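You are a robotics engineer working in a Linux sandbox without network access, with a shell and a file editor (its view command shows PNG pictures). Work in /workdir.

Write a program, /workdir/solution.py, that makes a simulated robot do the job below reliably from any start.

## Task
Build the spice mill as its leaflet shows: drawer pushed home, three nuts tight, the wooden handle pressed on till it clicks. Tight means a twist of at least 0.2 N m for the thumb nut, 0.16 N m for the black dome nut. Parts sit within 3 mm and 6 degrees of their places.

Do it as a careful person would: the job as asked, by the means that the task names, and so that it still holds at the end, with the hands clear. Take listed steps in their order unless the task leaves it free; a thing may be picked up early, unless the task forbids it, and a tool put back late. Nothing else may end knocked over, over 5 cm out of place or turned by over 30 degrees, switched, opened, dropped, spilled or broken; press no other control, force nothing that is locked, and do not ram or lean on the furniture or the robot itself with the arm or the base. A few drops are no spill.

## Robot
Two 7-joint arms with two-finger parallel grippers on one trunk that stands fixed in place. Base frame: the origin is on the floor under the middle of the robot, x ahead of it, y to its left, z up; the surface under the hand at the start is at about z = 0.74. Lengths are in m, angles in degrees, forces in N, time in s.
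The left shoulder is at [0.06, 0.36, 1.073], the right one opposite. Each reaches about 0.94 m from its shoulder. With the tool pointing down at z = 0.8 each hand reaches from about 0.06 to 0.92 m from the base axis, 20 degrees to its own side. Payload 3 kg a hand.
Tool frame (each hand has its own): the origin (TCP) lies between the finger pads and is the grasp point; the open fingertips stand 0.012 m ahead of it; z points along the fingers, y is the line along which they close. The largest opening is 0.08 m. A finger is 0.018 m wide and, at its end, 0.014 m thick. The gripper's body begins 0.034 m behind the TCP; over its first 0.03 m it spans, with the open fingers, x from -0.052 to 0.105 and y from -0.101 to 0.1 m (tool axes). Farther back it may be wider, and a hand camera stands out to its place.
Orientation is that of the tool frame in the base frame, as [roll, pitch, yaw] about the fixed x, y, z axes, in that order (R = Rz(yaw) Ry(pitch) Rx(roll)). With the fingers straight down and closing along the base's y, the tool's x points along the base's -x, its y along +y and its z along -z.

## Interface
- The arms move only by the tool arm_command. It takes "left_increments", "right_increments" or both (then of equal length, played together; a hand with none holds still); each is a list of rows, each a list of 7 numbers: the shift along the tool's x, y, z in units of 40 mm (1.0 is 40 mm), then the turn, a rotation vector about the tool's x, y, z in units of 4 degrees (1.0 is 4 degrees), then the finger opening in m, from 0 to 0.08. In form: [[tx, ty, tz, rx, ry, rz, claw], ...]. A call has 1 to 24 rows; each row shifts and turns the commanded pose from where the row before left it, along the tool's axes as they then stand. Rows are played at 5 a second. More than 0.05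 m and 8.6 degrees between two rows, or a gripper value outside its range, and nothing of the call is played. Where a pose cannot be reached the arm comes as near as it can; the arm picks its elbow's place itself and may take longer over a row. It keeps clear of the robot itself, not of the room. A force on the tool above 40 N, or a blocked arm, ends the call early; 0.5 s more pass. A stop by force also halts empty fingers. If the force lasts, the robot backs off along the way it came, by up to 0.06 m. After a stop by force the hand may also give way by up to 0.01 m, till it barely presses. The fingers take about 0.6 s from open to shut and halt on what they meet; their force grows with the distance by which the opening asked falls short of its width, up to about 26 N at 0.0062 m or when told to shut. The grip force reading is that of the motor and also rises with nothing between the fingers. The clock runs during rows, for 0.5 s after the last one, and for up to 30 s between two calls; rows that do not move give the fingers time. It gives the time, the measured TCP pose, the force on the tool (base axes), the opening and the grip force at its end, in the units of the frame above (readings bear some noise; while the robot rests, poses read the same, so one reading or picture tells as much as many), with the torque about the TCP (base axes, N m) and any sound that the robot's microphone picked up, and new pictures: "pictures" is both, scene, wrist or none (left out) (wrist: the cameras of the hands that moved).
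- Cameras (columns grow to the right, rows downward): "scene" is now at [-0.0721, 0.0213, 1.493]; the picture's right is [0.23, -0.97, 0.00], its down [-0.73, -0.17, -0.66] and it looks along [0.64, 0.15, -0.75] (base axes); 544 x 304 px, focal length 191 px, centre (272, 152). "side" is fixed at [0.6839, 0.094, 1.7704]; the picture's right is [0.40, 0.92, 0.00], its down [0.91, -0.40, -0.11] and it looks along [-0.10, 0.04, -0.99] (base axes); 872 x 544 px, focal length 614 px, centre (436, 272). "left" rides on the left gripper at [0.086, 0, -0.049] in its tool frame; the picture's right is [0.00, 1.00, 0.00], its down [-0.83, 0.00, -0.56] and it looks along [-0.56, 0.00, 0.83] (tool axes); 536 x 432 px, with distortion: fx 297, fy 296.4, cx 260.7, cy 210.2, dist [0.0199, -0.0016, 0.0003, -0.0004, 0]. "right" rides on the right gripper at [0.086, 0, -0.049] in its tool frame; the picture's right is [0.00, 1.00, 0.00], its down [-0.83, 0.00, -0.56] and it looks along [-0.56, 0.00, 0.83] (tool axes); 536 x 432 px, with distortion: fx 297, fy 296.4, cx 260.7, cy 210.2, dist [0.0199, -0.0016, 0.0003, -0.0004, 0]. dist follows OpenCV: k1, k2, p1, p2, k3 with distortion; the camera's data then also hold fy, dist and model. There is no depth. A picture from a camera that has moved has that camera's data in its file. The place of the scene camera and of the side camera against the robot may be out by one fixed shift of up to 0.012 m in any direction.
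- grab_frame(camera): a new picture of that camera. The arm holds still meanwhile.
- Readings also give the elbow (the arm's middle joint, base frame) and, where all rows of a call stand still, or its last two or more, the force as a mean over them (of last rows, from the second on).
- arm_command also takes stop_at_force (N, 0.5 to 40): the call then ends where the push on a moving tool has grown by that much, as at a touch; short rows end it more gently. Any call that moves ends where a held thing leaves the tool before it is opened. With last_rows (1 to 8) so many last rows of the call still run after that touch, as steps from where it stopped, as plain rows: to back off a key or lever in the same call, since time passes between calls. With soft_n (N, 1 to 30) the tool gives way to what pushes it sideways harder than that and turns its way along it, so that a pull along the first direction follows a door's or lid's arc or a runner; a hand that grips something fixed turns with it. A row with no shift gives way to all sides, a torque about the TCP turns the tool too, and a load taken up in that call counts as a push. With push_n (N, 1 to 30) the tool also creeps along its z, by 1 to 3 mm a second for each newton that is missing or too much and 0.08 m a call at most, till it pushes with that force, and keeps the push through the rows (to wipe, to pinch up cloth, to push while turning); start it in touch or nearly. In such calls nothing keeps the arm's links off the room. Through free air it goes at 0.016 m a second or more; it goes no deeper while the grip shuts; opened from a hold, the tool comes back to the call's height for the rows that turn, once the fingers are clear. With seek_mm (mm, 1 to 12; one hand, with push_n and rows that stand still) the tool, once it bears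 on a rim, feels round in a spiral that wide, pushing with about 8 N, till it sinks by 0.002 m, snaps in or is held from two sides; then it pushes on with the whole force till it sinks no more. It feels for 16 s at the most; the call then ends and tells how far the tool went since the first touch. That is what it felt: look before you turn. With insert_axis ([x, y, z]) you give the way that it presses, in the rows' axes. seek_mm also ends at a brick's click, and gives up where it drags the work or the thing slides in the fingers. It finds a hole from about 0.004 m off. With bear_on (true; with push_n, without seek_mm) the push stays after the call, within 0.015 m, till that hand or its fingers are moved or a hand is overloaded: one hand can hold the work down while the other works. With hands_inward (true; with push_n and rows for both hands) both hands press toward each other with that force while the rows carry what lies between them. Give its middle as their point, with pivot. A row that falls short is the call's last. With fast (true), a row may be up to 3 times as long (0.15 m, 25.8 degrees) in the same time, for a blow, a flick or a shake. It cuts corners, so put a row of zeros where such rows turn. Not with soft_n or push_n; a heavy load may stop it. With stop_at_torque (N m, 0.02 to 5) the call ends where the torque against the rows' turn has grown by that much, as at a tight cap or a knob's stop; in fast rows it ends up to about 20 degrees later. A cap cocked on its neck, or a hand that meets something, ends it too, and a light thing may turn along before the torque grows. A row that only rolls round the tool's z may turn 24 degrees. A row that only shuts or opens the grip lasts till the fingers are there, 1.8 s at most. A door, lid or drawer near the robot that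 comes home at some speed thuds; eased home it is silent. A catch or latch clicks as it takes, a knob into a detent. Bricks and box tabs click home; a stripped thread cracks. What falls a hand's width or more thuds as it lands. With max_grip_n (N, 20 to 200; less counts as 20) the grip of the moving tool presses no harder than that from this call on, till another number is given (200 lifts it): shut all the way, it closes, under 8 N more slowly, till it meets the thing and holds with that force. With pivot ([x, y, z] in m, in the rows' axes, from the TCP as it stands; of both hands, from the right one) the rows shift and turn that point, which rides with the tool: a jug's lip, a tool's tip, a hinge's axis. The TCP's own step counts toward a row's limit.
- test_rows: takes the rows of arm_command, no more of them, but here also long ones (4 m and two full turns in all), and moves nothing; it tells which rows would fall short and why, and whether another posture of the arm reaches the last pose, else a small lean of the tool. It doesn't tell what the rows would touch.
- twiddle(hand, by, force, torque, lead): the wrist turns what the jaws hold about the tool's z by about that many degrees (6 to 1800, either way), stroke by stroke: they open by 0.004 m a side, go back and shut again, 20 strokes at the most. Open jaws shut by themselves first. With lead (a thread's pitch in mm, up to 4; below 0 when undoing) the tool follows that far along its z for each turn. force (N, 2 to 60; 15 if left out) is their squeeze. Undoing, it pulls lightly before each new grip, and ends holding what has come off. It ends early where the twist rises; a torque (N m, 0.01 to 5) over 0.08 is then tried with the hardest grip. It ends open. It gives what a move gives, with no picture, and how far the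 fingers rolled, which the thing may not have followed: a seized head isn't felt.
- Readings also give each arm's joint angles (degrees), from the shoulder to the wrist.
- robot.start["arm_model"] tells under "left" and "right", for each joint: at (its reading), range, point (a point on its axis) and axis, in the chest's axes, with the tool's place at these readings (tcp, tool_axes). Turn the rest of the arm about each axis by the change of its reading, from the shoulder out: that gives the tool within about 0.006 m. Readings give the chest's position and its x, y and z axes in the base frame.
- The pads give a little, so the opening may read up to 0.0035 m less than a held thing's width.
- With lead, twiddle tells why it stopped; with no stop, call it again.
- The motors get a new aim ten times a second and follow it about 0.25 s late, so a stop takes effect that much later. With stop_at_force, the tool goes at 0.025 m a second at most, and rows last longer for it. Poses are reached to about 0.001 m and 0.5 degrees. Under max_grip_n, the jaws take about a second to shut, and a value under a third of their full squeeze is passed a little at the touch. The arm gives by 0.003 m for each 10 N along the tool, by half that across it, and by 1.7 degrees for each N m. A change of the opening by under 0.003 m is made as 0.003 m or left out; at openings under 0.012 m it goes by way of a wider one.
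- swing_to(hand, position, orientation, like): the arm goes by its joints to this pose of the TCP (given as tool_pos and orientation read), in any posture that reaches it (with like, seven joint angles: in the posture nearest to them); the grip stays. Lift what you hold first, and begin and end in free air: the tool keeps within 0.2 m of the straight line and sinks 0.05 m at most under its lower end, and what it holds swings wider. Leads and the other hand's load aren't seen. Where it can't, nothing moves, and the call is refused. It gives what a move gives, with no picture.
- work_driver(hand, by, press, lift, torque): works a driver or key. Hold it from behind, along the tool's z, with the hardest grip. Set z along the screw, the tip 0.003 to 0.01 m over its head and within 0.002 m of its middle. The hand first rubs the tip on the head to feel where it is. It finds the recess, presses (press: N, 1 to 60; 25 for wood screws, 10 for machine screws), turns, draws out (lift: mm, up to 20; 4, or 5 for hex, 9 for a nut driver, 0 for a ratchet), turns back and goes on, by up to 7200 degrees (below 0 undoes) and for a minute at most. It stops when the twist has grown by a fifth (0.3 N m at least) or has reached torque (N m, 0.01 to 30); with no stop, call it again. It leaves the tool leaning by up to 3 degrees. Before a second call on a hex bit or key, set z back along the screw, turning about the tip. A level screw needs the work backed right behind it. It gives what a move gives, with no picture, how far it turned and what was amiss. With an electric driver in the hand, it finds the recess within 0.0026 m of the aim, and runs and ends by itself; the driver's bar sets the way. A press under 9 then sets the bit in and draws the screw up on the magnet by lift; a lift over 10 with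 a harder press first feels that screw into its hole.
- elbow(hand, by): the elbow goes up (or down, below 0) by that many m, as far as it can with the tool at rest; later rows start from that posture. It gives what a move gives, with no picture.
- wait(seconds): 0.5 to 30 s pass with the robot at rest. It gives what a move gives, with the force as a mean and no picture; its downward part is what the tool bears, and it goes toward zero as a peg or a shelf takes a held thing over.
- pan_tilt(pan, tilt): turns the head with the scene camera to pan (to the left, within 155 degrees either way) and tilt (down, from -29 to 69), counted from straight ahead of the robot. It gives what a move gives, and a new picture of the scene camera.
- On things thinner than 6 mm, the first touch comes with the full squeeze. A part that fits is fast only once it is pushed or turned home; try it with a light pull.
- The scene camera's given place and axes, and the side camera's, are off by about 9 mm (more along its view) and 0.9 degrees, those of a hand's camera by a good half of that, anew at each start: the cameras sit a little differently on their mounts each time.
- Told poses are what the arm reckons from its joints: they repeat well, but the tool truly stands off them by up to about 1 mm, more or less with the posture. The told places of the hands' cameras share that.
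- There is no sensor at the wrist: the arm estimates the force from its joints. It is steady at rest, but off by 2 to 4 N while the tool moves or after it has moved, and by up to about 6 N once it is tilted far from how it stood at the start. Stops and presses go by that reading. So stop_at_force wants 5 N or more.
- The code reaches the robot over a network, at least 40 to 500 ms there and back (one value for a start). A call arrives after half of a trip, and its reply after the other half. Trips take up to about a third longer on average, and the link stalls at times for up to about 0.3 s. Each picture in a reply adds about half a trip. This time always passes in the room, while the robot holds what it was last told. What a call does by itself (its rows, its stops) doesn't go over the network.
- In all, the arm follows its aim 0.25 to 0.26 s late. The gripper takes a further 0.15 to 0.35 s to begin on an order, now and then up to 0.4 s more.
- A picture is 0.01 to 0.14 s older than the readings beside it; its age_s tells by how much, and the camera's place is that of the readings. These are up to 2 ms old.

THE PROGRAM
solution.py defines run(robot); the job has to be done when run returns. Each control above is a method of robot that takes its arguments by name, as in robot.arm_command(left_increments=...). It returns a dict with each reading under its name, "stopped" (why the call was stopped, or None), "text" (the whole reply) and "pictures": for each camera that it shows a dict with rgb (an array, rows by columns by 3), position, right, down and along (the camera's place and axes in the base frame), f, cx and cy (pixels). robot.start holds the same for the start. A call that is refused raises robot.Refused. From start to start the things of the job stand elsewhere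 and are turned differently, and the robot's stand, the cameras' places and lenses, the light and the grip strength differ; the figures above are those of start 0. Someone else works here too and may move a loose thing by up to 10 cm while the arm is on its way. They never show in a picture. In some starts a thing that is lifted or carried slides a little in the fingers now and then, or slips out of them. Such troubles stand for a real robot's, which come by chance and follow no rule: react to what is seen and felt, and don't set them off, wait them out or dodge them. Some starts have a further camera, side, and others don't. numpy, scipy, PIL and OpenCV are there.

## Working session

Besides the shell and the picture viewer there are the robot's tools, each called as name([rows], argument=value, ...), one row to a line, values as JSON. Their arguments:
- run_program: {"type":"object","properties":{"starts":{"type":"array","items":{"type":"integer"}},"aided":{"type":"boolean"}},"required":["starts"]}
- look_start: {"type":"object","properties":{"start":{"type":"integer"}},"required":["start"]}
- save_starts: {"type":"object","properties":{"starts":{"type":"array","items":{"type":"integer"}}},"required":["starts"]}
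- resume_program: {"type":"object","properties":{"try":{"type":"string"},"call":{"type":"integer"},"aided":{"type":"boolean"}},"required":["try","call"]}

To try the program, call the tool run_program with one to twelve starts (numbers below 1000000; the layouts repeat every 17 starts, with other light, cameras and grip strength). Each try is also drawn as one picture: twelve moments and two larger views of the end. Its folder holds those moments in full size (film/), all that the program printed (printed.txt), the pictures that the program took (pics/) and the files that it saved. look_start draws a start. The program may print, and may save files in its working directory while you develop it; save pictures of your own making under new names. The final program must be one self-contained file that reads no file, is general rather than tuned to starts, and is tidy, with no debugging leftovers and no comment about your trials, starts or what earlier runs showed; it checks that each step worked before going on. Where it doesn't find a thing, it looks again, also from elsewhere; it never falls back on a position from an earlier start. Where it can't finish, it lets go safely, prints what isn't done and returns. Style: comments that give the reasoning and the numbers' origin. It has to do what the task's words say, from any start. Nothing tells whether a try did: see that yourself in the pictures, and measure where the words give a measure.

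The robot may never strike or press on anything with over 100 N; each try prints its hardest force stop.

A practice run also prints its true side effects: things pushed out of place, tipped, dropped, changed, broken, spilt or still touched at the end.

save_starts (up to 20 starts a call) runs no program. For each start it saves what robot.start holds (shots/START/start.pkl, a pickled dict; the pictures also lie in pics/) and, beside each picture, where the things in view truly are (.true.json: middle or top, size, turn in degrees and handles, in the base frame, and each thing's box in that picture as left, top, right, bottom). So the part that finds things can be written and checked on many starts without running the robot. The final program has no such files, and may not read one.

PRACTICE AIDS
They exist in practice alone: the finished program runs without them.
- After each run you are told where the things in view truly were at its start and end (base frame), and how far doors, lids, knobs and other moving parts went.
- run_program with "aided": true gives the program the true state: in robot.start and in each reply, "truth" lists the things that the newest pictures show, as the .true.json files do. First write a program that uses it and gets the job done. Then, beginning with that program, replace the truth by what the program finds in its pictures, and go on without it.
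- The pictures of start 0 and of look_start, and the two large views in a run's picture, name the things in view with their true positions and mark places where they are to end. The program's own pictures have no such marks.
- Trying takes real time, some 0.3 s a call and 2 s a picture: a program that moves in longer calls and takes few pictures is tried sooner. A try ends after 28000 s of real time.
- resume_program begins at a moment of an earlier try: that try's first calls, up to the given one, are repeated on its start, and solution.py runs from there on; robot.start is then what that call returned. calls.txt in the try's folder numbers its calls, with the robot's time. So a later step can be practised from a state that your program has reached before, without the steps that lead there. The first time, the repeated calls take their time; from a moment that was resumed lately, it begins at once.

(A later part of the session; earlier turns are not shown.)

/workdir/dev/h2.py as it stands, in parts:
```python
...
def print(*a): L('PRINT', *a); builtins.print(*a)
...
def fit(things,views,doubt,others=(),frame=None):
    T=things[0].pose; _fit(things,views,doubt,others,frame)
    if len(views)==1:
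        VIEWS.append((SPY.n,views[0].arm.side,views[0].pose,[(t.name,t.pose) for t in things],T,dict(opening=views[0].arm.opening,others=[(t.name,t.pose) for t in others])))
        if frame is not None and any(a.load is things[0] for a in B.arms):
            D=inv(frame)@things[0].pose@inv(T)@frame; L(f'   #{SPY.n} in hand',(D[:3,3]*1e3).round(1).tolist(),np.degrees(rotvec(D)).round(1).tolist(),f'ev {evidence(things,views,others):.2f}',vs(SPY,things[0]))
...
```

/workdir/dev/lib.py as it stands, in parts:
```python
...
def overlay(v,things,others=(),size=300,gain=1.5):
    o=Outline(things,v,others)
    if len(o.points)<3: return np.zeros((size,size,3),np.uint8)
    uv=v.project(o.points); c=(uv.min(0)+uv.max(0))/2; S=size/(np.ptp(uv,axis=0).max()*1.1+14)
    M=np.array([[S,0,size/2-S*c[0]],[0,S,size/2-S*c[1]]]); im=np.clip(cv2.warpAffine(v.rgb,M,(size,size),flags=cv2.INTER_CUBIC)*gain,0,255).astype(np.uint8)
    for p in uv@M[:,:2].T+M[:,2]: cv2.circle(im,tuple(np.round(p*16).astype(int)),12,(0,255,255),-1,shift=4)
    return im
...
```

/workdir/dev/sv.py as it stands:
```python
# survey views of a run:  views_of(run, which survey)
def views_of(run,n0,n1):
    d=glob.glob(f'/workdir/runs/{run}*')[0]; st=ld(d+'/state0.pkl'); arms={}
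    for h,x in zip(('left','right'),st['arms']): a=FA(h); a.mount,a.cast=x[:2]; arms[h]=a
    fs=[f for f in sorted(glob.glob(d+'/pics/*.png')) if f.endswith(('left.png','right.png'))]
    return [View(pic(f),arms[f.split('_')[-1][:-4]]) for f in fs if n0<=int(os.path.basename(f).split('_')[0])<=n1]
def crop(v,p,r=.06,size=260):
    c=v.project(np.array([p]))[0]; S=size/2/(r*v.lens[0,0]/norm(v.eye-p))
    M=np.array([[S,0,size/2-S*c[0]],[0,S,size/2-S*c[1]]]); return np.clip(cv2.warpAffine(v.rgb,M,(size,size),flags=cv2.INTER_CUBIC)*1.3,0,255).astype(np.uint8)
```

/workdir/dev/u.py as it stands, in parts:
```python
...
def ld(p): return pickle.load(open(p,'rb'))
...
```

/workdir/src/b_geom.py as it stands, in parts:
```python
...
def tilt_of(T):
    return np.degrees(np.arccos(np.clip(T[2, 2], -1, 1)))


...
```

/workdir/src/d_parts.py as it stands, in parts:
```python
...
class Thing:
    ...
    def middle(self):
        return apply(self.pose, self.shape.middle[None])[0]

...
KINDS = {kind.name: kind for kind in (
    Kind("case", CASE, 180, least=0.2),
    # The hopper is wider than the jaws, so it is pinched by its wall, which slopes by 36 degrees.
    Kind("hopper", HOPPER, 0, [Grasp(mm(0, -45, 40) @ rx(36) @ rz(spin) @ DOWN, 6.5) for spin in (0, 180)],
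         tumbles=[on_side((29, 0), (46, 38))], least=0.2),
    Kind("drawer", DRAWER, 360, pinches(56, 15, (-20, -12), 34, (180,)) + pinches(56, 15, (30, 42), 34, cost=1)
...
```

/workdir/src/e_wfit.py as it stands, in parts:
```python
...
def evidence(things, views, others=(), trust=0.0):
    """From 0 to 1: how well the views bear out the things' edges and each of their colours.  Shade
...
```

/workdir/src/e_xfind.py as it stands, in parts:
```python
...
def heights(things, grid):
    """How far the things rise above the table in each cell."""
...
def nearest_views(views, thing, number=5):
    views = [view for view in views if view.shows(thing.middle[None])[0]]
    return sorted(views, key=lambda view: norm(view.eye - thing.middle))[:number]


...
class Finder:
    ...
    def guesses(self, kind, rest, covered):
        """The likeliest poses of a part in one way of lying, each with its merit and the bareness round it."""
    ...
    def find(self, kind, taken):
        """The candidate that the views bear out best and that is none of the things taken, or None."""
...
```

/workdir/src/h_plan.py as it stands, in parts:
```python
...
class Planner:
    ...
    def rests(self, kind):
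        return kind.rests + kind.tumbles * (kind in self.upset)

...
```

```bash
cd /workdir/dev && ls ../runs/043_start1/pics | grep png | sed -n '38,66p' | tr '\n' ' '; cat > s1.py <<'EOF'
exec(open('lib.py').read()); exec(open('sv.py').read())
st=ld('/workdir/runs/043_start1/state2.pkl'); others=[Thing(KINDS[n],T) for n,T in st['things']+st['mill'] if n!='spindle']
V=views_of('043_start1',int(sys.argv[1]),int(sys.argv[2])); print(len(V)); K=KINDS['spindle']
F=Finder(V,lambda k:k.rests+k.tumbles); cov=np.uint8(heights(others,F.grid)>0); ims=[]
for rest in F.rests(K):
    for m,al,t in list(F.guesses(K,rest,cov))[:4]:
        v=nearest_views(V,t); e0=evidence([t],v[:3],others); fit([t],v,t.doubt,others)
        print(round(tilt_of(rest)),t.middle.round(3),f'merit {m:.3f} alone {al:.2f} raw {e0:.2f} fit {evidence([t],v,others):.2f}')
t=F.find(K,others); print(t.middle); p=t.middle
cv2.imwrite('../pics/w1.png',np.hstack([overlay(v,[t],others,250) for v in nearest_views(V,t)])[...,::-1])
EOF
python s1.py 159 207
```

```text
128_left.png 137_left.png 143_left.png 146_left.png 158_left.png 160_left.png 162_left.png 164_left.png 166_left.png 168_left.png 170_left.png 172_left.png 174_left.png 177_left.png 179_left.png 183_right.png 185_right.png 187_right.png 189_right.png 192_right.png 194_right.png 196_right.png 198_right.png 200_right.png 202_right.png 204_right.png 208_left.png 211_left.png 214_left.png 21
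0 [0.586 0.416 0.792] merit 0.066 alone 1.00 raw 0.02 fit 0.04
0 [0.756 0.532 0.792] merit 0.066 alone 0.67 raw 0.08 fit 0.10
0 [0.658 0.466 0.792] merit 0.059 alone 1.00 raw 0.04 fit 0.06
0 [0.553 0.534 0.792] merit 0.056 alone 0.72 raw 0.12 fit 0.10
98 [0.833 0.296 0.75 ] merit 0.179 alone 0.91 raw 0.16 fit 0.25
98 [0.796 0.5   0.75 ] merit 0.144 alone 1.00 raw 0.11 fit 0.08
98 [0.588 0.553 0.75 ] merit 0.144 alone 0.59 raw 0.20 fit 0.37
98 [ 0.797 -0.347  0.75 ] merit 0.144 alone 1.00 raw 0.08 fit 0.14
26 [0.585 0.25  0.788] merit 0.119 alone 1.00 raw 0.06 fit 0.05
26 [ 0.847 -0.382  0.788] merit 0.118 alone 1.00 raw 0.04 fit 0.15
26 [0.579 0.416 0.788] merit 0.114 alone 1.00 raw 0.09 fit 0.17
26 [ 0.843 -0.382  0.788] merit 0.106 alone 0.98 raw 0.05 fit 0.13
[0.83317062 0.29609617 0.74974331]
```

```bash
cd /workdir && wc -l src/* && cat dev/mk2.sh && cat dev/h2.py && cat dev/o1.py
```

```text
    28 src/a_head.py
    96 src/b_geom.py
   167 src/c_shape.py
   158 src/d_parts.py
   156 src/e_view.py
   148 src/e_wfit.py
   135 src/e_xfind.py
   206 src/f_arm.py
   146 src/g_room.py
   222 src/h_plan.py
   283 src/i_job.py
   280 src/j_build.py
  2025 total
#!/bin/sh
cd /workdir; for f in src/*.py; do cat $f; echo; echo; done > solution.py; for f in "$@"; do cat dev/$f >> solution.py; done


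# ---- dev harness: logs belief against truth
import pickle, time, traceback, builtins
LOG = open('log.txt', 'w')
def L(*a): builtins.print(*a, file=LOG, flush=True)
def print(*a): L('PRINT', *a); builtins.print(*a)
NM={'case':'mill case','drawer':'mill drawer','ring':'grinding ring','spindle':'mill spindle','hopper':'copper hopper','bar':'bridge bar','washer':'nylon washer','collar':'steel collar','crank':'red crank','nut':'thumb nut','dome':'black dome nut','handle':'wooden crank handle','rest':'mill parts rest','holder':'spindle holder'}
class Spy:
    def __init__(s, r): s.r=r; s.start=r.start; s.Refused=r.Refused; s.n=N0; s.pics={}; s.truth=[]; s.last=r.start
    def __getattr__(s, k):
        def f(**kw):
            try: R=getattr(s.r,k)(**kw)
            except s.Refused as e: L('REFUSED',k,e); raise
            s.n+=1
            if R.get('truth'): s.truth=R['truth']
            if k!='grab_frame': s.last=R
            else: s.pics[kw['camera']]=s.pics.get(kw['camera'],0)+1
            h=kw.get('hand') or ('left' if 'left_increments' in kw else 'right')
            st=R.get('stopped')
            if k!='grab_frame': TRACE.append((s.n,k,h,R[h+'_joint angles'],R[h+'_tool_pos'],R[h+'_elbow'],R[h+'_contact_force'],kw.get('like'),st))
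            if k=='twiddle' or (st and 'force on the tool changed' not in st) or R.get('heard') or 'push_n' in kw:
                L(f'    #{s.n}',k,h,R.get(h+'_contact_force'),st and st[:110],R.get('heard') or '',R.get('fingers rolled',''))
            return R
        return f
def vs(spy, t, frame=None):
    c=[x for x in spy.truth if x['name']==NM[t.name]]
    if not c: return 'no truth'
    x=min(c,key=lambda x:norm(np.array(x['centre'])-t.middle)); d=(t.middle-x['centre'])*1e3
    out=f"err {d.round(1).tolist()}"
    if t.kind.period: out+=f" yaw {wrap(yaw_of(t.pose)-x['yaw'],t.kind.period):.1f}"
    return out+f" tilt {tilt_of(t.pose):.0f}/{x['tilt']}"
def wrapm(cls, name, after):
    old=getattr(cls,name)
    def f(self,*a,**k):
        r=old(self,*a,**k); after(self,r,*a,**k); return r
    setattr(cls,name,f)
ATTEMPTS=4; SPY=None; N0=0; STATE=None; VIEWS=[]; TRACE=[]
def m_after(self,r,things,views,*a,**k):
    if len(views)>1 and r and things[0].name!='case': return
    e=[evidence(things,views,self.others(*things),t) for t in(1,0)]
    L(f'   #{SPY.n} measure {things[0].name}x{len(things)} {len(views)}v edge {e[0]:.2f} col {e[1]/(e[0]+1e-9):.2f} {"ok" if r else "NO"}',vs(SPY,things[0]))
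wrapm(Builder,'measure',m_after)
def yaws():
    t={x['name']:x['yaw'] for x in SPY.truth}; d,s,c,m=(t.get(n,np.nan) for n in('black dome nut','mill spindle','red crank','mill case'))
    return f'd-s {wrap(d-s):.0f} s-c {wrap(s-c,90):.0f} c-m {wrap(c-m):.0f}'
wrapm(Builder,'examine',lambda s,r,p: L(f'  #{SPY.n} examined {p.name}',vs(SPY,p),f'heading {yaw_of(p.pose@ry(-45)):.0f}'))
wrapm(Builder,'see_crank',lambda s,r,*a: L('   crank',round(s.crank_heading,1),yaws()))
wrapm(Builder,'inspect',lambda s,r,arm,step: L('   inspect',step.kind.name,r.round(1).tolist()))
wrapm(Builder,'survey',lambda s,r: L(f'  #{SPY.n} survey missing',[k.name for k in KINDS.values() if sum(t.kind is k for t in s.others())<k.count],s.case[:2,3].round(3),round(yaw_of(s.case))))
wrapm(Builder,'take',lambda s,r,part,grasp,way: L(f'  #{SPY.n} took {part.name} {r.side} lean {tilt_of(r.tool@DOWN):.0f} width {r.opening*1e3:.1f} cost {way.cost:.1f}'))
wrapm(Builder,'set_down',lambda s,r,*a: L(f'  #{SPY.n} set down'))
wrapm(Builder,'case_move',lambda s,r: L('  case move',r and (r[2][-1][:2,3].round(3),round(yaw_of(r[2][-1])),r[1].arm.side)))
wrapm(Arm,'feel',lambda s,r,*a,**k: r>.0005 and L(f'    #{SPY.n} feel short {r*1e3:.1f}'))
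_fit=fit
def fit(things,views,doubt,others=(),frame=None):
    T=things[0].pose; _fit(things,views,doubt,others,frame)
    if len(views)==1:
        VIEWS.append((SPY.n,views[0].arm.side,views[0].pose,[(t.name,t.pose) for t in things],T,dict(opening=views[0].arm.opening,others=[(t.name,t.pose) for t in others])))
        if frame is not None and any(a.load is things[0] for a in B.arms):
            D=inv(frame)@things[0].pose@inv(T)@frame; L(f'   #{SPY.n} in hand',(D[:3,3]*1e3).round(1).tolist(),np.degrees(rotvec(D)).round(1).tolist(),f'ev {evidence(things,views,others):.2f}',vs(SPY,things[0]))
def keep(self,step):
    st=dict(n=SPY.n,things=[(t.name,t.pose) for t in self.things],mill=[(t.name,t.pose) for t in self.mill],table=self.table,scenery=self.scenery,
            arms=[(a.mount,a.cast,a.cameras,a.claw,a.shoulder) for a in self.arms],step=STEPS.index(step))
    pickle.dump(st,open(f'state{st["step"]}.pkl','wb'))
_build=Builder.build
def build(self,step):
    L(f'== #{SPY.n} t={SPY.last["t"]:.0f}',step.kind.name)
    if not self.failures: keep(self,step)
    return _build(self,step)
Builder.build=build
_rows=Arm.rows
def rows(self,poses,**k):
    r=_rows(self,poses,**k)
    if len(poses) in(6,8) and self.claw==0 and not self.load and not k and len(B.mill)==12: L(f'    #{SPY.n} wrench',round(B.mill[-1].turned),np.dot(self.reading.get(B.other_arm(self).side+'_mean force',[0,0,0]),B.fitted('crank').pose[:3,1]*.0835).round(2),self.joints.round().astype(int).tolist())
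    return r
Arm.rows=rows
wrapm(Builder,'move_case',lambda s,r,*a: L('  case moved',s.case[:2,3].round(3),round(yaw_of(s.case),1)))
TOPPLE={}
_take=Builder.take
def take(self,part,grasp,way):
    arm=_take(self,part,grasp,way)
    if part.name in TOPPLE:
        a,z=TOPPLE.pop(part.name); R=self.relief()
        if a: self.go(cheapest(R.way(arm,[shift(*arm.tool[:3,3])@mm(z=z)@rz(h)@ry(a)@DOWN],.06) for h in HEADINGS))
        else: arm.move(mm(z=z)@arm.tool)
        arm.claw=.06; arm.load=None; arm.rows([arm.tool]*6); arm.move(mm(z=30)@arm.tool); raise Trouble('test drop')
    return arm
Builder.take=take
def run(robot):
    global SPY,B
    SPY=Spy(robot); B=Builder(SPY); left=list(STEPS); t0=time.process_time()
    try:
        if STATE:
            B.things,B.mill=([Thing(KINDS[n],T) for n,T in STATE[k]] for k in('things','mill')); B.table,B.scenery=STATE['table'],STATE['scenery']
            for a,x in zip(B.arms,STATE['arms']): a.mount,a.cast,a.cameras,a.claw,a.shoulder=x
            left=left[STATE['step']:]
        while left and B.persist(left[0]): left.pop(0)
        B.rest()
        print("Not done: " + ", ".join(step.kind.name for step in left) if left else "The mill is built.", f'{SPY.n} calls, t={SPY.last["t"]:.0f}, cpu {time.process_time()-t0:.0f}')
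    except Exception: print(traceback.format_exc()[-900:])
    pickle.dump(VIEWS,open('views.pkl','wb')); pickle.dump(TRACE,open('trace.pkl','wb'))
TOPPLE={'spindle':(25,0),'nut':(80,45),'dome':(70,25)}
```

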